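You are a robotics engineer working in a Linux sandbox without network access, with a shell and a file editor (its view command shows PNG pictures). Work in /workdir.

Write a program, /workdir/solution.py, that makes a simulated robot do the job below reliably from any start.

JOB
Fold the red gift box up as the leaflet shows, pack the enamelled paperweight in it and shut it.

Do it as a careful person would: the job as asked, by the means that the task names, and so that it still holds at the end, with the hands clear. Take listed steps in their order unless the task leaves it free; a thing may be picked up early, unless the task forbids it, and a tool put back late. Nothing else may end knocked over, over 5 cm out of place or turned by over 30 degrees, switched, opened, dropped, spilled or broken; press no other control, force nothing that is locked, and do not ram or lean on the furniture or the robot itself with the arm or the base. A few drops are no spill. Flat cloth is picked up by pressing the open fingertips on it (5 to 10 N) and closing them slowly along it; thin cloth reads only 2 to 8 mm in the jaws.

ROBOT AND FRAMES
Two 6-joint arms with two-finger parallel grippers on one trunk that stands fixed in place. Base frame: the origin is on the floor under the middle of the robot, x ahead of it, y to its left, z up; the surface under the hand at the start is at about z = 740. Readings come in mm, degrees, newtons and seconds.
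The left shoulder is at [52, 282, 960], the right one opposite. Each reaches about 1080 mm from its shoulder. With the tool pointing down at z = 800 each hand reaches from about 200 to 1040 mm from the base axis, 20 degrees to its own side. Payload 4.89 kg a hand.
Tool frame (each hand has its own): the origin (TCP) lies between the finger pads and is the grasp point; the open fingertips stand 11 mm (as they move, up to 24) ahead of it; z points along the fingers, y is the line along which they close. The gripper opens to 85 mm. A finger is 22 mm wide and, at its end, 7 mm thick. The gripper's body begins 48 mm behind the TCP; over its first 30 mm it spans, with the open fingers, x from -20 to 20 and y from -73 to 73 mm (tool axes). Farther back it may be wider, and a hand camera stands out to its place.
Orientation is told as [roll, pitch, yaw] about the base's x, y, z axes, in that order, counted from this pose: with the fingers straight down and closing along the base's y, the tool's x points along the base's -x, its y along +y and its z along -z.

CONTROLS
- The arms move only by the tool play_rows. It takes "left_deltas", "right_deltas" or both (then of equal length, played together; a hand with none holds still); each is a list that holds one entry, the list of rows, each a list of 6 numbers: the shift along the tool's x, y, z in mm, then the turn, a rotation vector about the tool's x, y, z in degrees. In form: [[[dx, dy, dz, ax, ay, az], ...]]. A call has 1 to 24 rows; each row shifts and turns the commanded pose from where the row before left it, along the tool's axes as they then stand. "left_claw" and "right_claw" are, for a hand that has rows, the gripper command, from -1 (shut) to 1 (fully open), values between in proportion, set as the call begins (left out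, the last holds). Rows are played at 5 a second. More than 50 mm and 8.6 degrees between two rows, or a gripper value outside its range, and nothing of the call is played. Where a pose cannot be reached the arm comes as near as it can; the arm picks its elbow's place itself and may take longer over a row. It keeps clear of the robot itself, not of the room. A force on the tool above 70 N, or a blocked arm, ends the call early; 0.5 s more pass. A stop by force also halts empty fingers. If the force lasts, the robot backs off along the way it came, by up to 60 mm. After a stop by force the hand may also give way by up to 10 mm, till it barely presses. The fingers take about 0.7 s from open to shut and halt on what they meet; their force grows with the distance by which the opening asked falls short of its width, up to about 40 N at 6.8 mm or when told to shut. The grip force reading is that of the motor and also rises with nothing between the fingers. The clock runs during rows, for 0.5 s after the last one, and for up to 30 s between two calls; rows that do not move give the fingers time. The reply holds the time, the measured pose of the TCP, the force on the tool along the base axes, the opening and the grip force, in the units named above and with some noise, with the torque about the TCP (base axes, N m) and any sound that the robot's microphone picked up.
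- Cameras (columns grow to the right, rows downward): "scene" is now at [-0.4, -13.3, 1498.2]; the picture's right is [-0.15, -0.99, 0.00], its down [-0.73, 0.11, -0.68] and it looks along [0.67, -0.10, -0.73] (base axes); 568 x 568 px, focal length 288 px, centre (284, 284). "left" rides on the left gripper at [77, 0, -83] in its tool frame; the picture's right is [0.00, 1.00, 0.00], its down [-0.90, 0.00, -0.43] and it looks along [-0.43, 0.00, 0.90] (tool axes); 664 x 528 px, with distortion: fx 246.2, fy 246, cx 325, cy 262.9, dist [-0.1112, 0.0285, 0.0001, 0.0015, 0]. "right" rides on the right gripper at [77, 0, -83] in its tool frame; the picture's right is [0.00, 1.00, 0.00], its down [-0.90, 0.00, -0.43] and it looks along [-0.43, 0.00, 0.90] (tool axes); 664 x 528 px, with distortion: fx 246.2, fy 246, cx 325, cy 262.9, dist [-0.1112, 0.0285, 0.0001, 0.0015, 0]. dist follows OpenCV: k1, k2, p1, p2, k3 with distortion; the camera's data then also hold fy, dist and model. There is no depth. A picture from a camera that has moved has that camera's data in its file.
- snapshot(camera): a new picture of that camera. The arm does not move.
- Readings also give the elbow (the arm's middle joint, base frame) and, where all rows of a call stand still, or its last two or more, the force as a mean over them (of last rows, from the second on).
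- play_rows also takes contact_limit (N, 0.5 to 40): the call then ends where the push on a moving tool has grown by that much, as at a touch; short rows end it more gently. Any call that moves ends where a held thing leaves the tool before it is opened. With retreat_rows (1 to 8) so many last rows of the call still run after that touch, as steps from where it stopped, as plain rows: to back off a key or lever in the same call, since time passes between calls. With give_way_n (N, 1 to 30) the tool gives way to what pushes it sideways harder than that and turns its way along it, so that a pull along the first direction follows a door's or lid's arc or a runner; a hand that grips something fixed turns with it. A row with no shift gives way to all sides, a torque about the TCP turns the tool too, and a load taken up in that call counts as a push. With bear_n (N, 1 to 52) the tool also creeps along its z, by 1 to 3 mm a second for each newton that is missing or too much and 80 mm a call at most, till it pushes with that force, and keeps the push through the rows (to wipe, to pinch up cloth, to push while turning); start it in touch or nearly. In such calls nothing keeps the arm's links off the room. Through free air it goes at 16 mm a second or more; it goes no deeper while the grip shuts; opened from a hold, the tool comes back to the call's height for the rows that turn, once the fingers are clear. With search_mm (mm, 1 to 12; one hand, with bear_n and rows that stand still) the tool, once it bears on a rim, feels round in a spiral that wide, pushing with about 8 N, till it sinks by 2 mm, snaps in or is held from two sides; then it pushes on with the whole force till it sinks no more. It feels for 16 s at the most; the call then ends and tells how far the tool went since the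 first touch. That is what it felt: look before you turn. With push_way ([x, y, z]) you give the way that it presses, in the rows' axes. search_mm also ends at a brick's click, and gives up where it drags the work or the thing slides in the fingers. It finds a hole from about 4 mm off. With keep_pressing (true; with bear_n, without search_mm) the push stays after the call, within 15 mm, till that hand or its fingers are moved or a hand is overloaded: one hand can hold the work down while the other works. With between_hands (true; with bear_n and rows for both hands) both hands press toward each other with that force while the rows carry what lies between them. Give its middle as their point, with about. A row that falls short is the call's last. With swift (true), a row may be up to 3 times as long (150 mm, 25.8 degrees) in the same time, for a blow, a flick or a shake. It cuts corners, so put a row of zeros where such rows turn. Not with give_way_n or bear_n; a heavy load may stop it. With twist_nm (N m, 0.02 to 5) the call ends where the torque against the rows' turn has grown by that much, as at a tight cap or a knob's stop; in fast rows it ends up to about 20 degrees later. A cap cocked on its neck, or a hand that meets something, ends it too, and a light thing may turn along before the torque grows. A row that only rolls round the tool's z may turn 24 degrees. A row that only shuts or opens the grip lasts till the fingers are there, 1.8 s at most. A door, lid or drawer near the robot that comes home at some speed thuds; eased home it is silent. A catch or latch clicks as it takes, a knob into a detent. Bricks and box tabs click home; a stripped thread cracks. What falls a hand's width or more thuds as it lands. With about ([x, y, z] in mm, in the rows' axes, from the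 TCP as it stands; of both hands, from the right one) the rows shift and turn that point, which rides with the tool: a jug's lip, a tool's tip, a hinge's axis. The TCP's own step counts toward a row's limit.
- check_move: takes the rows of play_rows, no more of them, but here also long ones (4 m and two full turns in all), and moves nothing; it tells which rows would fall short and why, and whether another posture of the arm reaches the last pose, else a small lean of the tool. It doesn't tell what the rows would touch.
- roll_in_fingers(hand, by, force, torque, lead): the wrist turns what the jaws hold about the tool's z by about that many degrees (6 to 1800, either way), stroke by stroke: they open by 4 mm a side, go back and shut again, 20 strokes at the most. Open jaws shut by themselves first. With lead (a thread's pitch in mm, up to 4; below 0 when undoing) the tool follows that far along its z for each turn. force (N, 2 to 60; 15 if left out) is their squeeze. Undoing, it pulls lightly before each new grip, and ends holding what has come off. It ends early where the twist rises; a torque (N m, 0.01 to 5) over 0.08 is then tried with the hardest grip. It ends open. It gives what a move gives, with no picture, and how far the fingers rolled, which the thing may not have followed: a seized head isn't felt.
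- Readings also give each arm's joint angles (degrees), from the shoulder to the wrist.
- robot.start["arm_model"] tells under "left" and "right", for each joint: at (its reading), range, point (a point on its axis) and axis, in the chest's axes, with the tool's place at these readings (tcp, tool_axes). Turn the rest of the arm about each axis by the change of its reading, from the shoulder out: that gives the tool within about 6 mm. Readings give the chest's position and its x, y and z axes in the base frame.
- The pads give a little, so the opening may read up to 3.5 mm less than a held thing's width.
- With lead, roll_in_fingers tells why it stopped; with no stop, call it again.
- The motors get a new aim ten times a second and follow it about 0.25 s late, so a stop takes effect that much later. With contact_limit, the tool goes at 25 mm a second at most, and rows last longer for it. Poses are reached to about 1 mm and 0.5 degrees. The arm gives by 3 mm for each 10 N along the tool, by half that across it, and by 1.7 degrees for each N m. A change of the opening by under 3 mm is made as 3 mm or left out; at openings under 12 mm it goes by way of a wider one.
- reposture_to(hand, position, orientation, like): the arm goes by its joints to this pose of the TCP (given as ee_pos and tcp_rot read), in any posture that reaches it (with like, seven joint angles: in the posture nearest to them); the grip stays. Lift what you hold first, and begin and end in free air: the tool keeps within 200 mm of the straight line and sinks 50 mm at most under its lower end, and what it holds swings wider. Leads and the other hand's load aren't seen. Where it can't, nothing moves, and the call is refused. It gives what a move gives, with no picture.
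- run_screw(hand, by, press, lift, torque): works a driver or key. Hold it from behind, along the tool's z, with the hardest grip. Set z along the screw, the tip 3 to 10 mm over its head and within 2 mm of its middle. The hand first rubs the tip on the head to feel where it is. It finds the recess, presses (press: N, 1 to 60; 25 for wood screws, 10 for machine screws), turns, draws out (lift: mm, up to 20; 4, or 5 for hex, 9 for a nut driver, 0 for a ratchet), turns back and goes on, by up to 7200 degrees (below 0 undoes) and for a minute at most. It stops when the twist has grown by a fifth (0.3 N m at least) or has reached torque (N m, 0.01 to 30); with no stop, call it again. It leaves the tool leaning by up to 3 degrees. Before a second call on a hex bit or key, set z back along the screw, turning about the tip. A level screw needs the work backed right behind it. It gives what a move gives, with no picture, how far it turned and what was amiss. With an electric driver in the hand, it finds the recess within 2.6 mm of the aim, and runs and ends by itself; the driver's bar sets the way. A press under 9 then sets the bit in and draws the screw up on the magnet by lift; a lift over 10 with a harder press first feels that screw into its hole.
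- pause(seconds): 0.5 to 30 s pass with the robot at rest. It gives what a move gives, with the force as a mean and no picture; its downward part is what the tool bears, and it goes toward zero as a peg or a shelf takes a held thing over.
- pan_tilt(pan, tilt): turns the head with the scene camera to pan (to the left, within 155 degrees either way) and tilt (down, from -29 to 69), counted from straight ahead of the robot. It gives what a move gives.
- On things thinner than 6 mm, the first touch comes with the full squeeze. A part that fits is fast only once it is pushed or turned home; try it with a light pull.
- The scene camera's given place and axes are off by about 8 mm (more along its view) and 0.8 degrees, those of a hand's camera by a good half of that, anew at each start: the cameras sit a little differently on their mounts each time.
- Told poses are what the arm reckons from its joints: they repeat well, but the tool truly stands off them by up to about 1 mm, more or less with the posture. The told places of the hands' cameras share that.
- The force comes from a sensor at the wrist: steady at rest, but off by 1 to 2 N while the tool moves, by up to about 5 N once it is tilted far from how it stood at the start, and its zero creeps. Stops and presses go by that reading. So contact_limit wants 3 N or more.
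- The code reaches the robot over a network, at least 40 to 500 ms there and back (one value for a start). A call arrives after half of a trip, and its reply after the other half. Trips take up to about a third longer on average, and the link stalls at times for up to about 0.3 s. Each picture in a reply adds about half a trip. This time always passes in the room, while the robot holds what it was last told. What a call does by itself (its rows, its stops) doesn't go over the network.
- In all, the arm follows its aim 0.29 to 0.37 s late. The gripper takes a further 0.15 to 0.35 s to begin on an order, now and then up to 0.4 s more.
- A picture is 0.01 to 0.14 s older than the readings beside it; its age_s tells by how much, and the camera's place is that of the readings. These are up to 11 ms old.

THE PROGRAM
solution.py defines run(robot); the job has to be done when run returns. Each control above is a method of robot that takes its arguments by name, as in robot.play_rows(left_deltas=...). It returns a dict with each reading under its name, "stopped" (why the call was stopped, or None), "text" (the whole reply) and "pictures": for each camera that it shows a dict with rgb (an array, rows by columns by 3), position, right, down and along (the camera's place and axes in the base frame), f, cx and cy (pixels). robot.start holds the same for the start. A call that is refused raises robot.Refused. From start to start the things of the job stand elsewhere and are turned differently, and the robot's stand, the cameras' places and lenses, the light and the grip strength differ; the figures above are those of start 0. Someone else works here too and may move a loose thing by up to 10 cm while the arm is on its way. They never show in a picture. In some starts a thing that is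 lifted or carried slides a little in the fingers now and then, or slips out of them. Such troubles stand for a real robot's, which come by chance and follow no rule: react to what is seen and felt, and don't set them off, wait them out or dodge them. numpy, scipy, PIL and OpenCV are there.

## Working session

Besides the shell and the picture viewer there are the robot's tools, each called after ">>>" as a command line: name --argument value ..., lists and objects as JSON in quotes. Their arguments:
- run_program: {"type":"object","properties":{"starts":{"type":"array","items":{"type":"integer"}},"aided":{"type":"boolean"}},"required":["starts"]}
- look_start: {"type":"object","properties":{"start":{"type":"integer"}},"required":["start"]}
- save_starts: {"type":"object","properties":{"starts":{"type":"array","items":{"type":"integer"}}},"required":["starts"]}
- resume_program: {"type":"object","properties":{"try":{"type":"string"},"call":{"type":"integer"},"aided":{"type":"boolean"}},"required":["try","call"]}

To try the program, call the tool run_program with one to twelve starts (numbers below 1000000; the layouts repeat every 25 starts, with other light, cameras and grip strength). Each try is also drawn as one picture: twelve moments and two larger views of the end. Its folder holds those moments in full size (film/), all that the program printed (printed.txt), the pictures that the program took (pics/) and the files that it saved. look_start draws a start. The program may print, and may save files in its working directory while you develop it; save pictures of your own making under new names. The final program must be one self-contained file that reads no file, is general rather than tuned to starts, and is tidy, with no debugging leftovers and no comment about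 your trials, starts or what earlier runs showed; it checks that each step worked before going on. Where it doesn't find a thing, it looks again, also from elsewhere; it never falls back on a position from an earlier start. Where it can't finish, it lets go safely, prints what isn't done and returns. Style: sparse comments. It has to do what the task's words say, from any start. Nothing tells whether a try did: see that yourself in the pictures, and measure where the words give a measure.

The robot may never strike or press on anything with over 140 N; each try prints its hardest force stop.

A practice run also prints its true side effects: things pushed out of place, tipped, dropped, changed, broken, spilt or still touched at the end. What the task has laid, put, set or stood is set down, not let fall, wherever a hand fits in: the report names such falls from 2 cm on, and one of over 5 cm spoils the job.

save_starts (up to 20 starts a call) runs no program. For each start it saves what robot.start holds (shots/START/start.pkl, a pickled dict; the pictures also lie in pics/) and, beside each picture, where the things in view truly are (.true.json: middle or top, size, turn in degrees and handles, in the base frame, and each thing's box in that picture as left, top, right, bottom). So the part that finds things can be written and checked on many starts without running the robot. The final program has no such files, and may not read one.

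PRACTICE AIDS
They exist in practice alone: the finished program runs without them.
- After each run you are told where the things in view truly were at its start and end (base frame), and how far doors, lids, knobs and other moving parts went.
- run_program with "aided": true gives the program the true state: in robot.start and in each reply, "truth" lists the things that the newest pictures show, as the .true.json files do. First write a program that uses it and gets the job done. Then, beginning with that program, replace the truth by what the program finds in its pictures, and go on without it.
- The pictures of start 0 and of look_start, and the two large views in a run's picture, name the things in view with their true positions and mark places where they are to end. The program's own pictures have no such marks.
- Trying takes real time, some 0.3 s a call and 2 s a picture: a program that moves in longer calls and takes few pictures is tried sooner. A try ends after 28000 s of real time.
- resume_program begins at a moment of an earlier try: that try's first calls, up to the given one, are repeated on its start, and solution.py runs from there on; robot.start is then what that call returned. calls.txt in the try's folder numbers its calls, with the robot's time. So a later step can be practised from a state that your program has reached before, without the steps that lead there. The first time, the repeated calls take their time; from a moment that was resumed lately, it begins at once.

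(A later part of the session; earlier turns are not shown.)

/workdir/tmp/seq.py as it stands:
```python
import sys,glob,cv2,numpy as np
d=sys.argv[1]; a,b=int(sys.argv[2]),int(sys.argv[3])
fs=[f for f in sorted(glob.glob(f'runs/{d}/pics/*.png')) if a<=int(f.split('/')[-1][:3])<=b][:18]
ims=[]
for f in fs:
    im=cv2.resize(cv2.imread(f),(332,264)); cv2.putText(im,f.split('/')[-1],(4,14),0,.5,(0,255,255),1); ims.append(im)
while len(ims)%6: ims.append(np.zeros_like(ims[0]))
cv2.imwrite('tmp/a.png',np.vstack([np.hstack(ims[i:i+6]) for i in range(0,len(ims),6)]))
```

View /workdir/runs/108_start185/film.png

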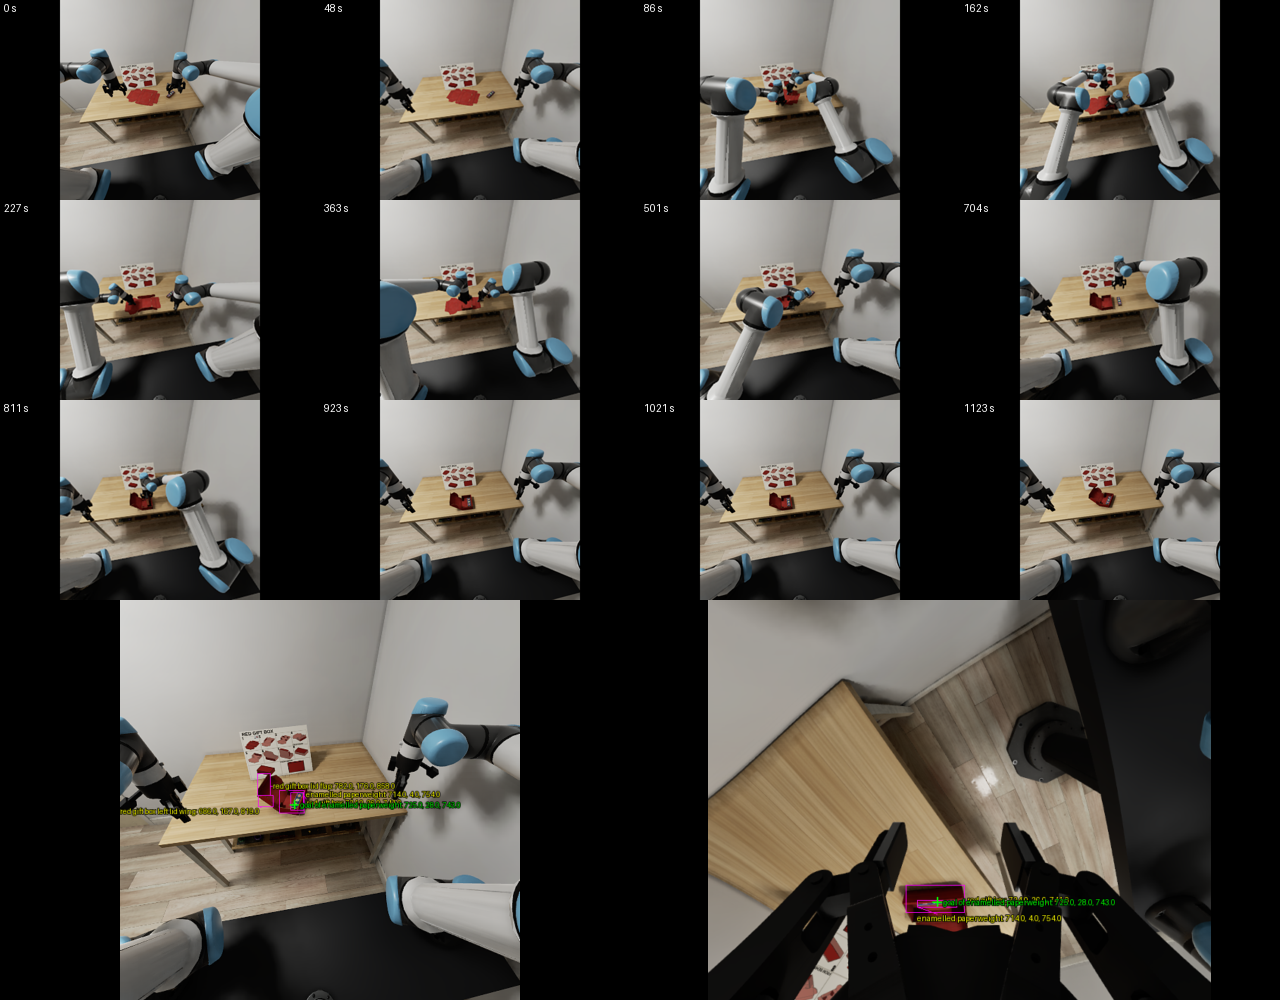

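```bash
cd /workdir && cat src/c_scene.py src/d_arms.py
```

```text
WORKSPACE = Place(650, 0, 0, TABLE)


class Table:
    """Where the table top is and what stands on it, from a scene picture."""

    STEP = 4.0
    XS, YS = np.arange(100, 1250, STEP), np.arange(-700, 700, STEP)

    def __init__(self, view, box):
        top = view.from_above(self.XS, self.YS) + 8
        grid = np.stack(np.meshgrid(self.XS, self.YS, indexing='ij'), -1)
        middle = box.world([0, 44, 0])[:2]
        red = np.uint8((top[..., 0] - top[..., 1]) / (top[..., 0] + top[..., 1] + 4) > RED)
        _, blobs = cv2.connectedComponents(cv2.morphologyEx(red, cv2.MORPH_CLOSE, np.ones((3, 3), np.uint8)))
        own = blobs[(np.linalg.norm(grid - middle, axis=-1) < 60) & (red > 0)]
        card = cv2.dilate(np.uint8(np.isin(blobs, own)), np.ones((5, 5), np.uint8)) > 0
        brightness = np.log(top[..., 1])
        self.inward, self.edge = self.front_edge(np.where(card, np.nan, brightness), middle)

        tint = cv2.GaussianBlur(np.log(top[..., 2]) - brightness, (0, 0), 1.0)
        depth, along = self.support(grid), (grid - middle) @ (self.inward[::-1] * [-1, 1])
        strip = ~card & (depth > 15) & (depth < 300) & (np.abs(along) < 450)
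        terms = np.clip(along / 450, -1, 1)[..., None] ** np.arange(3)
        wood = strip
        for _ in range(4):
            excess = tint - terms @ np.linalg.lstsq(terms[wood], tint[wood], rcond=None)[0]
            wood = strip & (np.abs(excess) < 0.06)
        things = np.uint8((excess > 0.11) & ~card & (depth > 20))
        things = cv2.morphologyEx(things, cv2.MORPH_OPEN, np.ones((3, 3), np.uint8))
        things = cv2.morphologyEx(things, cv2.MORPH_CLOSE, np.ones((9, 9), np.uint8))
        things[self.XS < BEAM] = 1
        weight = find_weight(view, self, WORKSPACE, 520)
        offsets = np.abs((grid - weight.origin[:2]) @ weight.axes[:2, :2]) if weight else np.full(2, np.inf)
        self.room = self.distances(things | (offsets < [70, 26]).all(-1))
        self.room_for_weight = self.distances(things & (offsets > [95, 48]).any(-1))

    def distances(self, things):
        outside, inside = (cv2.distanceTransform(mask, cv2.DIST_L2, 5) for mask in (1 - things, things))
        return self.STEP * (outside - inside)

    def pixels(self, points):
        return (points[..., 1::-1] - [self.YS[0], self.XS[0]]) / self.STEP

    def front_edge(self, brightness, middle):
        """The first long, straight step in brightness between the box and the robot."""
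        depths, along = np.arange(10, 450, 2.0), np.arange(-400, 401, 8.0)
        bearings = np.arange(-60, 60.1, 0.5)
        steps = []
        for bearing in bearings:
            c, s = cs(bearing)
            lines = middle + depths[:, None, None] * [-c, -s] + along[:, None] * [-s, c]
            values = sample(brightness, self.pixels(lines))
            steps.append(np.abs(np.nan_to_num(np.clip(values[:-4] - values[4:], -0.3, 0.3)).mean(1)))
        steps = np.array(steps)
        first = (steps.max(0)[:-10] > 0.65 * steps.max()).argmax()
        near = steps[:, first:first + 10] * 0.98 ** np.arange(10)
        k, d = np.unravel_index(near.argmax(), near.shape)
        inward = np.array(cs(bearings[k]))
        return inward, middle @ inward - depths[first + d + 2]

    def support(self, points):
        """How far points lie behind the table's front edge."""
        return points[..., :2] @ self.inward - self.edge

    def clearance(self, points, for_weight=False):
        return sample(self.room_for_weight if for_weight else self.room, self.pixels(points), 0)


def find_weight(view, table, near, shift, tumbled=False):
    """The paperweight within a shift of near, told by its blue top or, if it may have tumbled, by its wood."""
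    light = np.log(view.rgb + 12)
    blueness = np.clip(2 * light[..., 2] - light[..., 0] - light[..., 1], -0.8, None)
    # The robot's joint caps are blue too, but much paler.
    blueness[cv2.blur(np.float32((blueness > 0.3) & (view.rgb[..., 1] > 80)), (5, 5)) > 0.9] = -0.8
    brownness = np.clip(1.1 - 12 * np.abs(view.redness - 0.26) - 2 * (view.rgb[..., 1] < 25), -0.8, None, dtype=np.float32)

    def best(lie, centre, shift, step, twists):
        likeness, (width, height) = np.minimum(blueness if lie == 'upright' else brownness, 0.6), Weight.FACES[lie]
        reach = np.arange(-shift - 90, shift + 91, step)
        grid = np.stack(np.meshgrid(reach, reach, [height], indexing='ij'), -1)[:, :, 0]
        found = []
        for twist in twists:
            place = centre.child(0, 0, twist)
            top = np.nan_to_num(sample(likeness, view.project(place.world(grid))), nan=-0.5)

            def patch(length, width, x=0, y=0):
                mean = cv2.blur(top, (2 * round(width / step / 2) + 1, 2 * round(length / step / 2) + 1))
                return np.roll(mean, (round(x / step), round(y / step)), (0, 1))
            around = [patch(120, 8, y=k * (width / 2 + 7)) for k in (-1, 1)] + [patch(8, width - 4, x=d) for d in (-68, 68)]
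            scores = patch(120, width - 4) - (np.max(around, 0) + np.mean(around, 0)) / 2
            scores[(np.abs(grid[..., :2]).max(-1) > shift) | (table.support(place.world(grid)) < 0)] = -9
            found.append((scores.max(), place.child(*grid.reshape(-1, 3)[scores.argmax(), :2], 0)))
        return max(found, key=lambda item: item[0])

    def credible(score, place, lie):
        if lie != 'upright':
            return score > 0.6
        top = np.pad(grid_of(np.arange(-58, 59, 2.0), np.arange(-15, 16, 2.0)), ((0, 0), (0, 1))) + [0, 0, 22]
        middling, bluest = np.percentile(sample(blueness, view.project(place.world(top)), 0), [50, 90])
        return score > 0.22 and (view.name == 'scene' or bluest > max(middling + 0.3, 0.2))

    lies = Weight.FACES if tumbled else ['upright']
    found = [(*best(lie, best(lie, near, shift, 4.0, range(0, 180, 6))[1], 8, 1.0, range(-6, 7)), lie) for lie in lies]
    found = [item for item in found if credible(*item)]
    if not found:
        return None
    _, place, lie = max(found, key=lambda item: item[0] * (1.5 if item[2] == 'upright' else 1))
    return Weight(*place.origin[:2], near.yaw + wrap(2 * (place.yaw - near.yaw)) / 2, near.origin[2], lie)


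def read_angle(view, box, name):
    """The angle at which a panel's cut edge shows as a pale line on the card or as its rim; 0 if it does not show."""
    card = np.clip((view.redness - 0.15) / 0.25, 0, 1)
    # A wing's edge runs out from its hinge, so its direction tells more than its place.
    shifts = np.arange(-5, 5.1, 0.5) if 'wing' in name else [0]

    def plainness(angle, start, end):
        points = box.world(on_panel(fold_frames({**box.angles, name: angle})[name], np.linspace(start, end, 24)))
        pixels = view.project(points)
        way = pixels[-1] - pixels[0]
        width = max(2.5, 3.5 * view.focal[0] / np.linalg.norm(points[12] - view.position))
        offsets = np.add.outer([0, width, -width], shifts)
        probes = pixels + offsets[..., None, None] * way[::-1] * [1, -1] / np.linalg.norm(way)
        line, *flanks = sample(view.redness, probes, 0).mean(-1)
        rim, *around = sample(card, probes, 0).mean(-1)
        return np.max(4 * np.maximum(np.min(flanks, 0) - line, 0) + (np.mean(around, 0) - rim) * ('ear' not in name))

    beside = ~card_mask(view, box, [other for other, panel in PANELS.items() if name not in (other, panel[0])])
    candidates, edge = np.arange(0, 126, 1.5), CUT_EDGES[name]
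    masks = [card_mask(view, box.bent({name: angle}), [name]) for angle in candidates]
    area = max(mask.sum() for mask in masks) + 1
    scores = [sum(plainness(angle, *ends) for ends in zip(edge, edge[1:])) + view.evidence[mask & beside].sum() / area
              for angle, mask in zip(candidates, masks)]
    scores = np.convolve(scores, np.ones(3) / 3, 'same')
    return candidates[scores.argmax()] if scores.max() > 0.1 else 0.0


# ---------------------------------------------------------------- moving

DOWN = np.diag([-1.0, 1.0, -1.0])
SHOULDER = np.array([60.0, 420.0, 960.0])


def tool_axes(pose):
    return turn([-pose[5], pose[4], 0]) @ turn([0, 0, pose[3] - 180]) @ DOWN


def pose_of(tip, camera, ahead):
    """The pose of a tool whose x and z axes are camera and ahead."""
    slant = np.linalg.norm(ahead[:2]) + 1e-9
    lean = -ahead[:2] / slant * np.degrees(np.arctan2(slant, -ahead[2]))
    x, y, _ = turn([lean[1], -lean[0], 0]) @ camera
    return np.r_[tip, np.degrees(np.arctan2(y, x)), lean]


def astride(panel, angles, x, y, off=0, tilt=0):
    """Box-frame pose of fingers that straddle a panel of the cover from above; tilt leans them toward its +x."""
    axes, shift = fold_frames(angles)[panel]
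    c, s = cs(tilt)
    return pose_of(axes @ [x, y, off] + shift, axes @ [-c, s, 0], axes @ [-s, -c, 0])


def leaning(bearing, angle):
    """Camera bearing and lean of a tool whose top and camera point the same way."""
    c, s = cs(bearing)
    return bearing, angle * c, angle * s


def at_height(pose, z):
    return np.r_[pose[:2], TABLE + z, pose[3:]]


def short_tips(opening):
    """How far open fingertips stand behind shut ones."""
    return np.interp(opening, [20, 43, 60, 72, 85], [0, 1, 3.7, 7, 13])


def upward(poses):
    lean = np.radians(poses[..., 4:])
    size = np.linalg.norm(lean, axis=-1, keepdims=True)
    return np.concatenate([lean * np.sinc(size / np.pi), np.cos(size)], -1)


def wrist(poses):
    return poses[..., :3] + 266 * upward(poses)


def posture(hand, poses):
    """Bearing of the arm's plane, and millimetres to spare before the arm is stretched out or folded up."""
    up = upward(poses)
    x, y, z = np.moveaxis(wrist(poses) - SHOULDER * [1, SIGN[hand], 1], -1, 0)
    radius = np.maximum(np.hypot(x, y), 134)
    bearing = np.arctan2(y, x) + SIGN[hand] * np.arcsin(133 / radius)
    tilt = np.arctan2(up[..., 0] * np.cos(bearing) + up[..., 1] * np.sin(bearing), up[..., 2])
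    ahead = np.sqrt(radius ** 2 - 133 ** 2) - 100 * np.cos(tilt)
    stretch = np.hypot(ahead, z + 100 * np.sin(tilt))
    return np.degrees(bearing), np.min([805 - stretch, stretch - 160, radius - 285], 0)


def reach(hand, poses):
    """Millimetres to spare, the other shoulder and the wrist's roll included."""
    bearing, spare = posture(hand, poses)
    apart = np.linalg.norm(wrist(poses)[..., :2] - SHOULDER[:2] * [1, -SIGN[hand]], axis=-1)
    return np.min([spare, apart - 310, 3 * (np.abs(wrap(poses[..., 3] - bearing)) - 12)], 0)


def within_reach(hand, pose):
    """The pose, drawn toward the middle of the arm's range as far as need be."""
    pose = pose.copy()
    for _ in range(30):
        if posture(hand, pose)[1] < 5:
            pose[:2] += 0.04 * ([500, 150 * SIGN[hand]] - pose[:2])
    return pose


def unwound(hand, pose):
    return np.r_[pose[:3], wrap(pose[3], posture(hand, pose)[0]), pose[4:]]


def row_between(a, b):
    before, after = tool_axes(a), tool_axes(b)
    shift = b[:3] - a[:3] - TIP * (after[:, 2] - before[:, 2])
    return np.r_[shift @ before, Rotation.from_matrix(before.T @ after).as_rotvec(degrees=True)].tolist()


class Arms:
    """Moves the hands through poses as Place.pose gives them."""

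    def __init__(self, robot):
        self.robot, self.now = robot, robot.start
        self.aim = {hand: self.measured(hand) for hand in SIGN}
        self.clicks = 0

    def measured(self, hand):
        axes = Rotation.from_euler('xyz', self.now[hand + '_tcp_rot'], degrees=True).as_matrix() @ DOWN
        return unwound(hand, pose_of(self.now[hand + '_ee_pos'] + TIP * axes[:, 2], axes[:, 0], axes[:, 2]))

    def force(self, hand):
        return np.array(self.now[hand + '_force'])

    def width(self, hand):
        return self.now[hand + '_width']

    def note(self, reply):
        self.now = reply
        self.clicks += sum(line.count('click') for line in reply['text'].splitlines() if line.startswith('heard'))

    def pause(self, seconds):
        self.note(self.robot.pause(seconds=seconds))

    def check(self, hand, path):
        picks = [path[k] for k in np.unique(np.linspace(0, len(path) - 1, 25).round().astype(int))]
        rows = [row_between(a, b) for a, b in zip(picks, picks[1:])]
        verdict = self.robot.check_move(**{hand + '_deltas': [rows]})['text']
        if 'would fall short' in verdict:
            raise OutOfReach(verdict)

    def move(self, hand, *poses, step=45.0, opening=None, rest=0, carrying=False, **options):
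        """Go straight from pose to pose; tells whether a contact limit ended the move."""
        path = [self.aim[hand]]
        for pose in poses:
            gap = unwound(hand, pose) - path[-1]
            count = max(np.linalg.norm(gap[:3]) / step, (abs(gap[3]) + np.linalg.norm(gap[4:])) / 8, 1)
            path += list(np.linspace(path[-1], path[-1] + gap, int(np.ceil(count)) + 1)[1:])
        if 'bear_n' not in options and np.linalg.norm(wrist(path[-1]) - wrist(path[0])) > 100:
            self.check(hand, path)
        path = path[1:] + path[-1:] * rest
        if opening is not None:
            options[hand + '_claw'] = opening / 42.5 - 1
        while path:
            part, path = path[:24], path[24:]
            rows = [row_between(a, b) for a, b in zip([self.aim[hand]] + part, part)]
            self.note(self.robot.play_rows(**{hand + '_deltas': [rows]}, **options))
            stopped, short = self.now['stopped'], re.search('.*out of reach.*', self.now['text'])
            self.aim[hand] = self.measured(hand) if stopped or short or 'bear_n' in options else part[-1]
            if short:
                raise OutOfReach(short.group())
            if stopped and 'held thing' in stopped and not carrying:
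                # Card that springs off an open finger is reported like a dropped thing.
                row = re.search(r'row (\d+)', stopped)
                path = part[int(row.group(1)) - 1 if row else -1:] + path
                path.insert(0, (self.aim[hand] + path[0]) / 2)
            elif stopped and 'as was asked' in stopped:
                return True
            elif stopped:
                raise Trouble(stopped)
        return False

    def settle(self, hand, *poses, **options):
        """A move that ends in free air, where the aim is tied to the measured pose again."""
        touched = self.move(hand, *poses, rest=1, **options)
        self.aim[hand] = self.measured(hand)
        return touched

    def grip(self, hand, opening):
        self.move(hand, rest=4, opening=opening)

    def rise(self, hand, height):
        if self.measured(hand)[2] < TABLE + height - 10:
            self.settle(hand, within_reach(hand, at_height(self.aim[hand], height)), step=30)

    def descend(self, hand, pose, careful_from=60):
        """Down to a pose that should be in free air, feeling the way over the last stretch."""
        self.move(hand, at_height(pose, max(careful_from, pose[2] - TABLE)))
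        if self.settle(hand, pose, step=10, contact_limit=6):
            raise NoRoom(f'the {hand} hand met something on its way down')

    def bear(self, hand, force, *poses, **options):
        down = (tool_axes(self.aim[hand]).T @ [0, 0, -1]).tolist()
        self.move(hand, *poses, rest=3, bear_n=force, push_way=down, **options)
```

```bash
cd /workdir && ls runs/108_start185/pics | grep png | awk -F_ '$1>380' | tr '\n' ' '; python3 tmp/seq.py 108_start185 425 530; sed -n 395,470p runs/108_start185/calls.txt
```

```text
389_left.png 395_right.png 400_scene.png 403_right.png 409_right.png 411_right.png 413_right.png 427_right.png 432_right.png 434_right.png 436_right.png 450_scene.png 453_left.png 458_right.png 462_right.png 464_right.png 466_right.png 479_right.png 482_right.png 484_right.png 486_right.png 498_right.png 501_right.png 503_right.png 505_right.png 518_right.png 521_right.png 523_right.png 525_right.png 538_scene.png 541_left.png 546_right.png 550_right.png 552_right.png 554_right.png 564_scene.png 567_left.png 572_right.png 576_right.png 578_right.png 580_right.png 590_scene.png 593_left.png 598_right.png 602_right.png 604_right.png 606_right.png 616_scene.png 619_left.png 624_right.png 628_right.png 630_right.png 632_right.png 642_scene.png 645_left.png 650_right.png 654_right.png 656_right.png 658_right.png 668_scene.png 671_left.png 673_left.png 681_scene.png 684_left.png 686_left.png 694_scene.png 697_left.png 699_left.png 708_left.png 713_right.png 717_right.png 719_right.png 721_right.png 395 716.8 s check_move
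396 720.9 s play_rows
397 723.1 s play_rows
398 723.3 s check_move
399 725.3 s play_rows
400 725.4 s check_move
401 729.0 s play_rows
402 729.2 s check_move
403 731.0 s play_rows
404 731.1 s snapshot
405 731.6 s check_move
406 734.4 s play_rows
407 734.5 s snapshot
408 735.7 s check_move
409 738.7 s play_rows
410 738.9 s check_move
411 742.1 s play_rows
412 742.2 s snapshot
413 744.8 s play_rows
414 745.8 s play_rows
415 747.2 s play_rows
416 747.3 s snapshot
417 749.3 s play_rows
418 749.4 s snapshot
419 751.2 s play_rows
420 751.3 s snapshot
421 753.7 s play_rows
422 754.7 s play_rows
423 757.4 s play_rows
424 759.8 s play_rows
425 761.4 s play_rows
426 763.0 s play_rows
427 764.9 s play_rows
428 768.3 s play_rows
429 769.9 s play_rows
430 771.5 s play_rows
431 772.7 s play_rows
432 772.9 s snapshot
433 774.6 s play_rows
434 776.0 s play_rows
435 776.1 s snapshot
436 778.0 s play_rows
437 778.1 s snapshot
438 779.8 s play_rows
439 779.9 s snapshot
440 781.6 s play_rows
441 782.6 s play_rows
442 785.2 s play_rows
443 787.2 s play_rows
444 788.8 s play_rows
445 790.4 s play_rows
446 792.4 s play_rows
447 795.8 s play_rows
448 797.4 s play_rows
449 799.0 s play_rows
450 800.8 s play_rows
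451 801.0 s snapshot
452 802.7 s play_rows
453 804.1 s play_rows
454 804.3 s snapshot
455 806.2 s play_rows
456 806.3 s snapshot
457 808.0 s play_rows
458 808.2 s snapshot
459 809.9 s play_rows
460 810.9 s play_rows
461 813.6 s play_rows
462 815.8 s play_rows
463 817.4 s play_rows
464 819.0 s play_rows
465 821.0 s play_rows
466 824.4 s play_rows
467 826.0 s play_rows
468 827.5 s play_rows
469 828.7 s play_rows
470 828.9 s snapshot
```

View /workdir/tmp/a.png

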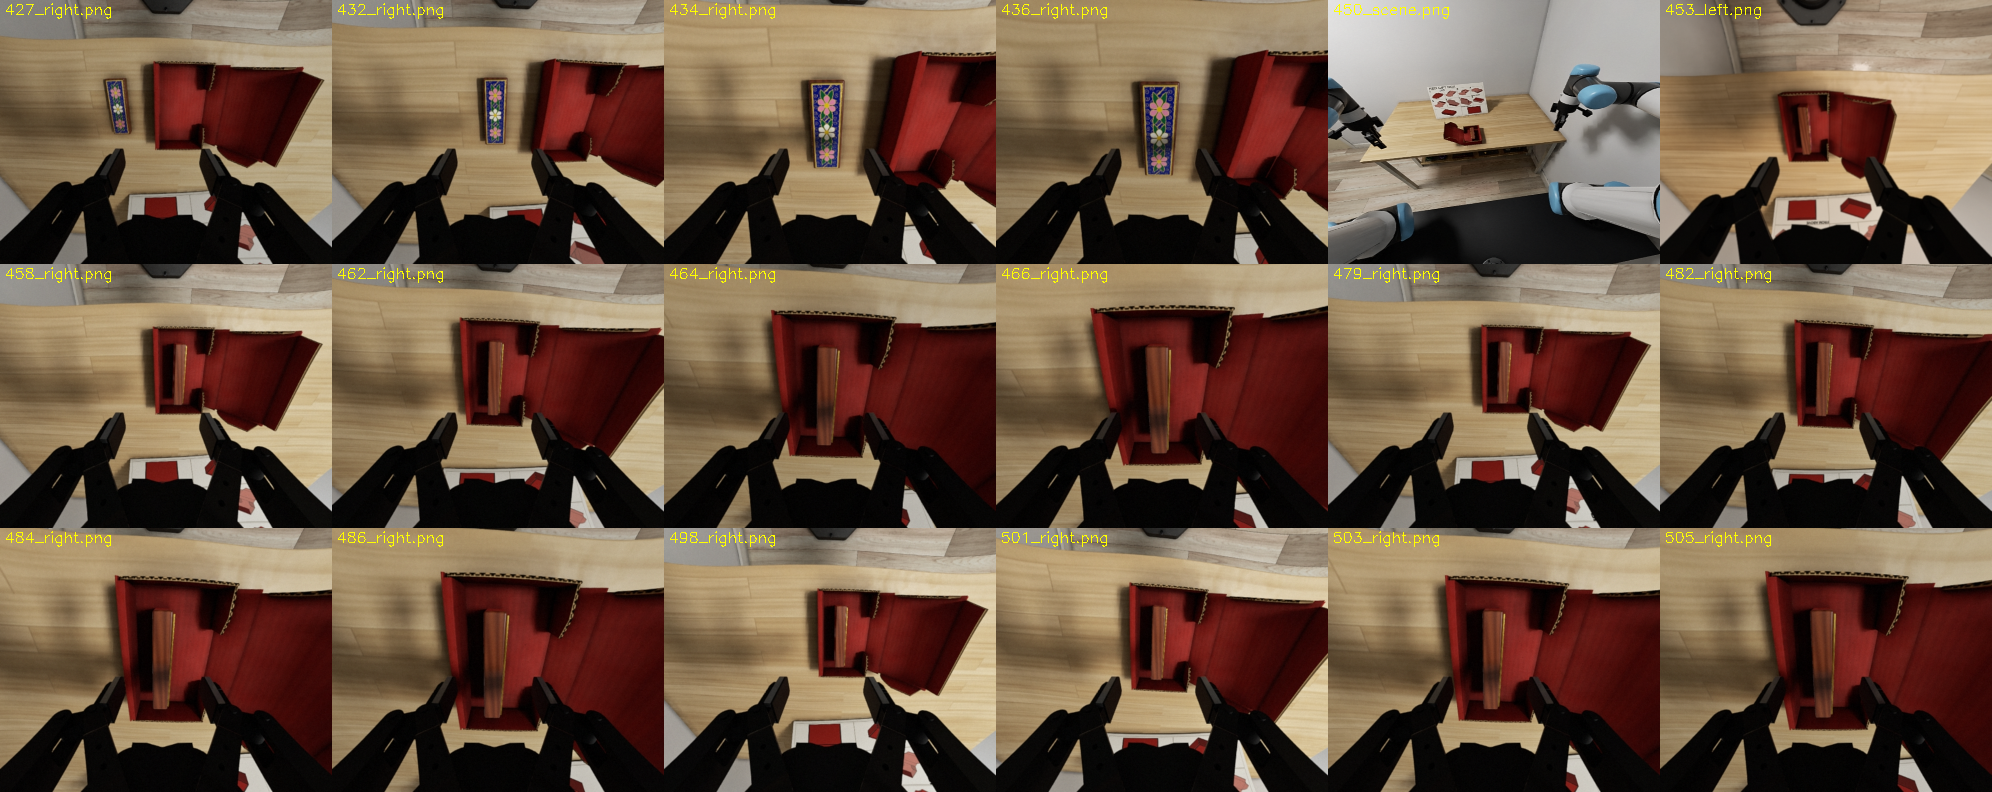

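```bash
cd /workdir && cat src/a_geom.py src/e_plan.py; cat dev.py
```

```text
"""Fold the red gift box, pack the paperweight in it and shut the lid."""
import re
from collections import namedtuple
from contextlib import suppress

import cv2
import numpy as np
from scipy.optimize import least_squares
from scipy.spatial.transform import Rotation

LEFT, RIGHT = 'left', 'right'
OTHER = {LEFT: RIGHT, RIGHT: LEFT}
SIGN = {LEFT: 1, RIGHT: -1}
TIP = 24.0      # shut fingertips ahead of the TCP
CARD = 2.7      # thickness of the card
HOVER = 130.0   # fingertip height for looking and travelling
TABLE = 740.0
BEAM = 185.0    # the robot's own frame reaches this far ahead
ASIDE = 370.0   # the hands park this far from the robot's middle
WALL = -420.0   # a wrist farther right than this may bring its forearm against the wall


class Trouble(Exception):
    """A step did not go as it should."""


class NoRoom(Trouble):
    """A hand could not get to its work."""


class OutOfReach(NoRoom):
    """An arm fell short of a pose."""


def cs(degrees):
    return np.cos(np.radians(degrees)), np.sin(np.radians(degrees))


def wrap(degrees, low=-180.0):
    return (degrees - low) % 360.0 + low


def turn(vector):
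    """Rotation matrix of a rotation vector in degrees."""
    return Rotation.from_rotvec(np.asarray(vector, float), degrees=True).as_matrix()


def grid_of(xs, ys):
    return np.stack(np.meshgrid(xs, ys), -1).reshape(-1, 2)


class Place:
    """A frame lying on the table."""

    def __init__(self, x, y, yaw, z):
        self.origin = np.array([x, y, z], float)
        self.yaw = yaw
        self.axes = turn([0, 0, yaw])

    def world(self, points):
        return np.asarray(points, float) @ self.axes.T + self.origin

    def local(self, points):
        return (np.asarray(points, float) - self.origin) @ self.axes

    def child(self, x, y, yaw):
        return Place(*self.world([x, y, 0])[:2], self.yaw + yaw, self.origin[2])

    def pose(self, x, y, z, azimuth, lean_x=0, lean_y=0):
        """Fingertip position, bearing of the hand's camera and lean of the tool, in the base frame."""
        return np.r_[self.world([x, y, z]), azimuth + self.yaw, self.axes[:2, :2] @ [lean_x, lean_y]]

    def gap(self, other):
        """Roughly how far a point at the rim moves from this place to the other."""
        return np.linalg.norm(self.origin - other.origin) + 2 * abs(wrap(self.yaw - other.yaw))


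def mirrored(half):
    return half + [(-x, y) for x, y in reversed(half)]


def blank_panels():
    """Parent, hinge (x, y, outward bearing) and outline of each panel; +y points to the lid."""
    panels = {
        'base': (None, None, mirrored([(91.5, -56.5), (91.5, 56.5)])),
        'front wall': ('base', (0, -56.5, -90), mirrored([(93, -101), (93, -55.2)])),
        'wall top': ('front wall', (0, -99.6, -90), mirrored([(88.5, -107.7), (88.5, -98.2)])),
        'inner wall': ('wall top', (0, -106.4, -90), mirrored(
            [(33, -147.5), (35, -151), (66, -151), (68, -147.5), (86, -147.5), (88.3, -106.4)])),
        'back wall': ('base', (0, 56.5, 90), mirrored([(91.7, 55.2), (91.7, 101)])),
        'lid': ('back wall', (0, 99.6, 90), mirrored([(87.5, 98.2), (87.5, 203)])),
        'flap': ('lid', (0, 203, 90), mirrored([(82, 203), (70.5, 238.5)])),
    }
    for s, end in ((1, '+'), (-1, '-')):
        def outline(*points):
            return [(s * x, y) for x, y in points][::s]
        out = 90 - 90 * s
        panels['side' + end] = ('base', (s * 91.5, 0, out), outline(
            (91.5, -53.8), (134.7, -53.8), (134.7, 53.8), (91.5, 53.8)))
        panels['front ear' + end] = ('side' + end, (s * 114, -53.3, -90), outline(
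            (94.7, -109.5), (123, -109.5), (133, -91), (133, -53.3), (94.7, -53.3)))
        panels['back ear' + end] = ('side' + end, (s * 114, 53.3, 90), outline(
            (94.7, 53.3), (133, 53.3), (133, 84), (124, 103), (94.7, 103)))
        panels['wing' + end] = ('lid', (s * 87, 164, out), outline(
            (87, 106), (99, 112), (109, 121), (117, 132), (122.5, 145), (122.5, 183), (87, 196.5)))
    return panels


PANELS = blank_panels()
ENDS = {'+': 1, '-': -1}
CUT_EDGES = {'flap': [(-66, 238.5), (66, 238.5)]}
for end, s in ENDS.items():
    CUT_EDGES.update({'side' + end: [(s * 134.7, -48), (s * 134.7, 48)],
                      'front ear' + end: [(s * 133, -68), (s * 133, -91), (s * 124, -108)],
                      'back ear' + end: [(s * 133, 66), (s * 133, 84), (s * 125, 101)],
                      'wing' + end: [(s * 90, 195.4), (s * 121, 183.6)]})


def along_outline(outline, spacing):
    """Points on an outline and their outward normals."""
    points, normals = [], []
    corners = np.array(outline, float)
    for a, b in zip(corners, np.roll(corners, -1, 0)):
        length = np.linalg.norm(b - a)
        count = int(np.ceil(length / spacing))
        points += [a + (b - a) * (k + 0.5) / count for k in range(count)]
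        normals += [np.array([b[1] - a[1], a[0] - b[0]]) / length] * count
    return np.array(points), np.array(normals)


def fold_frames(angles):
    """For each panel, the turn and shift that take its flat drawing to the box frame."""
    frames = {'base': (np.eye(3), np.array([0, 0, CARD / 2]))}
    for name, (parent, hinge, _) in PANELS.items():
        if parent:
            c, s = cs(hinge[2])
            bend = turn(np.array([s, -c, 0]) * angles.get(name, 0.0))
            point = np.array([hinge[0], hinge[1], 0.0])
            axes, shift = frames[parent]
            frames[name] = (axes @ bend, shift + axes @ (point - bend @ point))
    return frames


def on_panel(frame, flat):
    return np.asarray(flat, float) @ frame[0][:, :2].T + frame[1]


class Box(Place):
    """The box's place and hinge angles; loose panels are those whose angle is not known."""

    def __init__(self, x, y, yaw, angles=(), loose=()):
        super().__init__(x, y, wrap(yaw), TABLE)
        self.angles, self.loose = dict(angles), set(loose)

    def known(self, name):
        return name is None or (name not in self.loose and self.known(PANELS[name][0]))

    def gape(self):
        """By how many degrees the lid stands open."""
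        return 180 - self.angles['back wall'] - self.angles['lid']

    def moved(self, place):
        return Box(*place.origin[:2], place.yaw, self.angles, self.loose)

    def bent(self, angles):
        return Box(*self.origin[:2], self.yaw, {**self.angles, **angles}, self.loose)


class Weight(Place):
    """The paperweight's place and how it lies."""

    FACES = {'upright': (34, 22), 'upside down': (44, 22), 'on edge': (22, 42)}  # width and height of what shows

    def __init__(self, x, y, yaw, z, lie):
        super().__init__(x, y, yaw, z)
        self.lie = lie


RIMS = {name: along_outline(panel[2], 6.0) for name, panel in PANELS.items()}


# ---------------------------------------------------------------- planning

Station = namedtuple('Station', 'worker hold spots')
AFTER_SIDES = ['front ear+', 'front ear-', 'back ear+', 'back ear-', 'front wall',
               'back wall', 'wing+', 'wing-', 'flap', 'pack', 'shut']
RAISED = {'back wall': 45, 'lid': 0}
MIDDLE = np.array([0.0, 44.0, 0.0])
MOST_YAW = 28


def tipped(end, angle, out=0):
    """Grip on a side wall while the tray is tipped up about its back crease."""
    y, z = turn([-angle, 0, 0])[1:, 1:] @ [-51.5 - 0.7 * out, 15.5 + 0.7 * out]
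    return 91.5 * end, 56.5 + y, 1.5 + z + min(angle / 20, 1), 90, 0, angle - 45


def on_wing(name, angles, angle, y):
    s = ENDS[name[-1]]
    return astride(name, {**angles, name: angle}, 111 * s, y, tilt=s * min(angle / 3, 25))


def stations(task, yaw):
    """Ways to do a task: who works, where the other hand holds, and the worker's outermost poses."""
    kind, s = task.rstrip('+-'), ENDS.get(task[-1], 0)
    if kind == 'side':
        outward, ways = 90 - 90 * s, []
        for worker, k in SIGN.items():
            askew = k * wrap(yaw + outward - 180)
            if -92 < askew < 20:
                hold, azimuth = (-25 * s, 0, 0, *leaning(k * (0.35 * askew - 58) - yaw, 26)), outward
            elif abs(askew) > 180 - MOST_YAW:
                hold, azimuth = (-35 * s, 0, 0, *leaning(outward - 135 * k, 31)), outward + 180
            else:
                continue
            ways.append(Station(worker, hold, [(152 * s, 0, 0, azimuth), (70 * s, 0, 12, azimuth)]))
        return ways
    if abs(wrap(yaw)) > MOST_YAW:
        return []
    if kind in ('front ear', 'back ear'):
        worker, k = (RIGHT, -1) if kind == 'front ear' else (LEFT, 1)
        spots = [(142 * s, 66 * k, 7, 180), (122 * s, 98 * k, 7, 180), (65 * s, 3 * k, 7, 180)]
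        return [Station(worker, (0, -125 * k, 0, *leaning(-90 * k, 28)), spots + [(118 * s, 0, 25, 180)] * (k > 0))]
    if kind == 'back wall':
        return [Station(worker, None, [(0, -20, 0, 90), (120 * end, 0, 0, 90), tipped(end, 0), tipped(end, 97)])
                for worker in SIGN for end in (1, -1)]
    in_tray = (0, 10, 0, *leaning(-90, 35))
    if kind == 'wing':
        spots = [astride('lid', RAISED, 135 * s, y) for y in (230, 170)]
        return [Station(LEFT, in_tray, spots + [on_wing(task, RAISED, angle, 170) for angle in (35, 60, 128)])]
    return [{
        'front wall': Station(RIGHT, (0, 28, 0, *leaning(90, 28)), [(0, -165, 0, -90), (0, -33, 49, -90)]),
        'flap': Station(LEFT, in_tray, [astride('flap', RAISED, 0, 270),
                                        astride('flap', {'back wall': 32, 'flap': 103}, 0, 220)]),
        'pack': Station(RIGHT, None, [(0, 0, 6, 180), (0, -140, 6, 180)]),
        'shut': Station(LEFT, (0, -58, 40, *leaning(-90, 30)), [(0, 230, 105, 180, 0, 35), (0, 30, 30, 180, 0, 35)]),
    }[kind]]


def leeway(table, station, origins, yaw):
    """Millimetres to spare in reach, room and support for a station, with the box at each origin."""
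    place, shifts = Place(0, 0, yaw, TABLE), np.pad(origins, ((0, 0), (0, 4)))
    spare = []
    for hand, spot in [(station.worker, spot) for spot in station.spots] + [(OTHER[station.worker], station.hold)]:
        if spot is not None:
            pose = place.pose(*spot)
            spare += [reach(hand, pose + shifts), reach(hand, at_height(pose, HOVER) + shifts)]
            spare += [table.clearance(pose + shifts) - 22, wrist(pose + shifts)[:, 1] - WALL]
            if spot is station.hold:
                spare.append(table.support(pose + shifts) - 42)
    return np.min(spare + [table.support(origins) - 70], 0)


def best_leeway(table, task, origins, yaw):
    return np.max([leeway(table, way, origins, yaw) for way in stations(task, yaw)]
                  + [np.full(len(origins), -500.0)], 0)


def footprint(angles):
    """Points round and within the patch of table that the box covers."""
    frames = fold_frames(angles)
    points = np.vstack([on_panel(frames[name], rim) for name, (rim, _) in RIMS.items()])[:, :2]
    rim = along_outline(cv2.convexHull(np.float32(points))[:, 0], 25.0)[0]
    return np.pad(np.vstack([rim, 0.6 * rim[::2], 0.2 * rim[::4]]), ((0, 0), (0, 1)))


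def room_for(table, outline, origins, yaw):
    return table.clearance(origins[:, None] + Place(0, 0, yaw, 0).world(outline)[:, :2]).min(1)


def choose_place(table, box, urgent, later, margin, sliding):
    """The place that best suits the urgent tasks and, after them, the later ones; sliding goes straight there."""
    origins, outline = grid_of(np.arange(320, 880, 8.0), np.arange(-180, 380, 10.0)), footprint(box.angles)
    stages = np.linspace(origins, box.origin[:2], 4 if sliding else 1, endpoint=False)
    found = []
    for yaw in [box.yaw] if sliding else range(-20, 21, 5):
        spare = [best_leeway(table, task, origins, yaw) for task in urgent + later]
        first = np.min(spare[:len(urgent)] + [room_for(table, outline, stage, yaw) - 7 + margin for stage in stages], 0)
        scores = (2 * np.minimum(first, margin + 8) + np.minimum(np.min(spare + [first], 0), margin + 28)
                  - 0.02 * np.linalg.norm(origins - box.origin[:2], axis=1) - 0.3 * abs(yaw))
        found.append((scores.max(), Place(*origins[scores.argmax()], yaw, TABLE)))
    return max(found, key=lambda item: item[0])[1]


def plan_carry(table, box, goal, ends, height):
    """Hand, grip and way for taking the box by a raised side: shift, turn about its middle, shift."""
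    twist = wrap(goal.yaw - box.yaw)
    vias, outline = grid_of(np.arange(300, 900, 12.0), np.arange(-174, 400, 14.0)), footprint(box.angles)
    first, last = box.world(MIDDLE)[:2], goal.world(MIDDLE)[:2]
    legs = ([(first + (vias - first) * t, box.yaw) for t in np.arange(1, 7) / 6]
            + [(vias, box.yaw + t) for t in np.linspace(0, twist, int(abs(twist) / 8) + 2)[1:]]
            + [(vias + (last - vias) * t, box.yaw + twist) for t in np.arange(1, 7) / 6])
    legs = [(middles - Place(0, 0, yaw, 0).world(MIDDLE)[:2], middles, yaw) for middles, yaw in legs]
    cost = 0.3 * (np.linalg.norm(vias - first, axis=1) + np.linalg.norm(vias - last, axis=1))
    for origins, middles, yaw in legs:
        cost += np.maximum(20 - room_for(table, outline, origins, yaw), 0) ** 2
        cost += np.maximum(55 - table.support(middles), 0) ** 2
    found = []
    for hand in SIGN:
        for end in ends:
            x = ENDS[end] * (91.5 + (height + 14) / np.tan(np.radians(box.angles['side' + end])))
            grip = (x, 0, height, 90 if twist < 0 else 270)
            total = cost.copy()
            for origins, _, yaw in legs + [(box.origin[None, :2], None, box.yaw)]:
                poses = Place(0, 0, yaw, TABLE).pose(*grip) + np.pad(origins, ((0, 0), (0, 4)))
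                total += 20 * np.maximum(10 - reach(hand, poses), 0) ** 2 + np.maximum(50 - table.clearance(poses), 0) ** 2
            way = [Place(*origins[total.argmin()], yaw, TABLE) for origins, _, yaw in legs]
            found.append((total.min() - 0.01 * reach(hand, box.pose(*grip)), hand, grip, way))
    return min(found, key=lambda item: item[0])[1:]


def plan_shift(table, box, hand, start, end):
    """A pose by way of which the paperweight keeps clear of the box, of other things and of the table's edge."""
    start, end = unwound(hand, start), unwound(hand, end)
    offsets = grid_of(np.arange(-300, 301, 12.0), np.arange(-300, 301, 12.0))
    vias, cost = start + np.pad(offsets, ((0, 0), (0, 4))), 0.05 * np.linalg.norm(offsets, axis=1)
    for pose in (start, end):
        poses = np.linspace(vias, pose, 12)
        beside = np.maximum(np.abs(box.local(poses[..., :3])[..., :2] - [0, 100]) - [95, 158], 0)
        spare = [table.clearance(poses, for_weight=True) - 100, np.linalg.norm(beside, axis=-1) - 75,
                 table.support(poses) - 60, 3 * (reach(hand, poses) - 5)]
        trouble = (np.minimum(spare, 0) ** 2).sum(0) / 100
        cost += np.linalg.norm((vias - pose)[:, :2], axis=1) * (1 + trouble.mean(0)) + 20 * trouble[0]
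    return vias[cost.argmin()]


def choose_grip(weight, goal):
    """Hand, grip on the paperweight and its way round at the goal; a far one is taken with the tool leaning back."""
    found = []
    for lean in (0, 12, 24, 32, 40):
        for hand in SIGN:
            for azimuth in (0, 180):
                grip = (0, 0, 4 + 11 * cs(lean)[1], azimuth, -lean * cs(azimuth)[0], 0)
                for flip in (0, 180):
                    poses = np.array([unwound(hand, at_height(place.pose(*grip), z))
                                      for place in (weight, goal.child(0, 0, flip)) for z in (4, HOVER)])
                    score = (5 * min(reach(hand, poses).min(), 5) - lean - 20 * (hand == LEFT)
                             - 0.02 * (abs(poses[0, 3] - poses[2, 3]) + abs(poses[2, 3] - 180)))
                    found.append((score, hand, grip, flip))
    return max(found, key=lambda item: item[0])[1:]


# ======== development overlay ========
import pickle, os, time, traceback
np.set_printoptions(precision=1, suppress=True, linewidth=220)
RESUME = None
STOP_AFTER = None
ONCE = False
_T = {}
_print=print; _NOTES=[]
def print(*a,**k):
    with open('log.txt','a') as f: _print(*a,**k,file=f)
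    t=' '.join(map(str,a))
    if t and not t.startswith((' ','*','got')): _NOTES.append(t[:70])
_SH = {'left side':'side-','right side':'side+','left front ear':'front ear-','right front ear':'front ear+','left back ear':'back ear-','right back ear':'back ear+','left lid wing':'wing-','right lid wing':'wing+','lid flap':'flap'}
def _short(n): return ''.join(w[0] for w in n.rstrip('+-').split())+(n[-1] if n[-1] in '+-' else '') if n!='flap' else 'fl'
def _truth(r):
    t=r.get('truth')
    if t:
        t=t['things'] if isinstance(t,dict) else t
        for x in t:
            n=x['name'].replace('red gift box ',''); _T[_SH.get(n,n)]=x
        _T['fresh']={_SH.get(x['name'].replace('red gift box ',''),x['name'].replace('red gift box ','')) for x in t}
def _angs(): return ' '.join(f"{_short(n)}={_T[n]['now']:.0f}" for n in PANELS if n in _T and abs(_T[n].get('now',0))>.6)
_LAST={}
def _changes():
    out=[]
    for n in PANELS:
        if n in _T and abs(_T[n].get('now',0)-_LAST.get(n,0))>1.5: _LAST[n]=_T[n]['now']; out.append(f"{_short(n)}={_LAST[n]:.0f}")
    w=_T.get('enamelled paperweight')
    if w and np.linalg.norm(np.subtract(w['centre'],_LAST.get('w',0)))>2: _LAST['w']=w['centre']; out.append(f"pw{np.round(w['centre'])}")
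    return ' '.join(out)
def _true_box():
    b=_T.get('red gift box')
    if not b: return None
    P=[(0,0)];Q=[b['centre'][:2]]
    for n in ('side-','side+','front wall','back wall'):
        if n in _T['fresh']: P.append(PANELS[n][1][:2]);Q.append(_T[n]['pivot'][:2])
    P=np.array(P,float);Q=np.array(Q,float); a=[np.radians(b['yaw'])]
    if len(P)>2:
        H=(P-P.mean(0)).T@(Q-Q.mean(0)); a.append(np.arctan2(H[0,1]-H[1,0],H[0,0]+H[1,1]))
    yaw=np.degrees(np.angle(np.exp(1j*np.array(a)).sum()))
    return Place(*(Q-P@turn([0,0,yaw])[:2,:2].T).mean(0),yaw,TABLE)
def _err(box):
    t=_true_box()
    return '' if t is None else f"err{t.local(box.origin)[:2]}{wrap(box.yaw-t.yaw):.1f}"
class _Robot:
    def __init__(s,r): s._r=r; s.start=r.start; s.Refused=r.Refused; s.n=0; s.pics=0; s.clock=0; s.top=0
    def __getattr__(s,k):
        f=getattr(s._r,k)
        def g(**a):
            r=f(**a); _truth(r); s.n+=1; s.clock=r.get('clock',s.clock)
            if r.get('stopped') and 'as was asked' not in r['stopped']: print('   STOP',r['stopped'][:110])
            for l in r['text'].splitlines():
                if l.startswith('heard'): print('  ',l,f'[{s.clock:.0f}]')
            return r
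        return g
_look,_do,_move,_find,_survey=Job.look,Job.do,Arms.move,Job.find,Job.survey
_J=[None]; _LK=[]
def _save(job,view,tag):
    d=dict(job.__dict__); keep=dict(mounts=job.mounts,angles=job.box.angles,loose=job.box.loose)
    keep['box']=(*job.box.origin[:2],job.box.yaw); keep['camera']=view.name; keep['truth']={k:v for k,v in _T.items()}
    keep['position']=view.position; keep['tag']=tag
    pickle.dump(keep,open(f'look_{job.robot.n:03d}.pkl','wb'))
def look(self,hand,**k):
    b=self.box; v0=self.view; got=[]
    self.view=lambda c:(got.append(v0(c)),got[-1])[1]
    try: return _look(self,hand,**k)
    finally:
        del self.view
        h,s=agreement(got[0],self.box)
        _LK.append(f"{hand[0]}{self.robot.n}:{h}/{s:.2f} d{self.box.gap(b):.0f} {_err(self.box)}"+''.join(f" {_short(n)}{self.box.angles[n]-_T[n]['now']:+.0f}" for n in SWAYING if n in self.box.angles and n in _T)); _save(self,got[0],self.agenda()[0])
def do(self,task):
    _J[0]=self; _LK.clear(); t0=self.robot.clock
    st={k:v for k,v in self.__dict__.items() if k not in('robot','arms','box','table')}
    if self.box: st['angles'],st['loose']=self.box.angles,self.box.loose
    st['box']=self.box and (*self.box.origin[:2],self.box.yaw); st['table']=self.table and self.table.__dict__; st['aim']=self.arms.aim
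    pickle.dump(st,open(f"state_{task.replace(' ','_')}_{t0:.0f}.pkl",'wb'))
    try: _do(self,task)
    except Trouble as e:
        if ONCE: print('TROUBLE',e); raise SystemExit
        raise
    finally:
        est=' '.join(f'{_short(n)}={a:.0f}' for n,a in (self.box.angles if self.box else {}).items() if n in (task,'side'+task[-1]) or (task in('shut','flap') and n in SWAYING))
        print(f"* {task} [{t0:.1f}-{self.robot.clock:.0f}] box{self.box.origin[:2].round() if self.box else ''}{self.box.yaw if self.box else 0:.0f} est {est} | true {_angs()}")
        if _LK: print('    ',' ; '.join(_LK))
    if task==STOP_AFTER: raise SystemExit
def move(self,hand,*p,**k):
    try: return _move(self,hand,*p,**k)
    finally:
        j=_J[0]
        if j and j.box and j.agenda():
            print(f"      @{self.robot.n} {hand[0]} {j.box.local(self.measured(hand)[:3])} F{self.force(hand)@j.box.axes} w{self.width(hand):.0f}",_changes())
def find(self):
    _find(self); print('   calib',{k:v.round(1).tolist() for k,v in self.mounts.items()},_err(self.box),'edge',round(self.table.edge))
def survey(self):
    _survey(self); print('   survey',self.box.origin[:2].round(),round(self.box.yaw),_err(self.box))
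Job.look,Job.do,Arms.move,Job.find,Job.survey=look,do,move,find,survey
for _n in('carry','slide'):
    def _w(f,n):
        def g(self,goal,*a):
            print(f'   {n} {self.box.origin[:2].round()}{self.box.yaw:.0f} -> {goal.origin[:2]}{goal.yaw:.0f}',end=' ')
            try: f(self,goal,*a)
            finally: print(f'got {self.box.origin[:2].round()}{self.box.yaw:.0f}')
        return g
    setattr(Job,_n,_w(getattr(Job,_n),_n))
_fw=find_weight
def find_weight(view,table,near,shift,*a):
    p=_fw(view,table,near,shift,*a); w=_T.get('enamelled paperweight')
    print('   weight',view.name,p and p.lie,w and w.get('tilt'),p and p.origin[:2].round(),(p.origin[:2]-w['centre'][:2],round(wrap(2*(p.yaw-w['yaw']))/2)) if p and w else '')
    return p
_init,_run=Job.__init__,run
def init(self,robot):
    _init(self,robot)
    if RESUME:
        st=pickle.load(open(RESUME,'rb')); self.arms.aim=st.pop('aim') or self.arms.aim
        st['box']=Box(*st['box'],st.pop('angles'),st.pop('loose')); t=Table.__new__(Table); t.__dict__.update(st['table']); st['table']=t
        st.pop('floor',None); self.__dict__.update(st); robot.clock=robot.start['clock']
Job.__init__=init
def run(robot):
    try: _run(_Robot(robot))
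    except SystemExit: pass
    except Exception: print(traceback.format_exc()); _print(traceback.format_exc()[-500:])
    _print(' | '.join(_NOTES)); _print(_angs())
_ch=_changes
def _changes():
    l=_T.get('box leaflet'); s=''
    if l and (np.linalg.norm(np.subtract(l['centre'],_LAST.get('leaf',0)))>2): _LAST['leaf']=l['centre']; s=f' LEAF{np.round(l["centre"])}{l["yaw"]:.0f}'
    return _ch()+s
```

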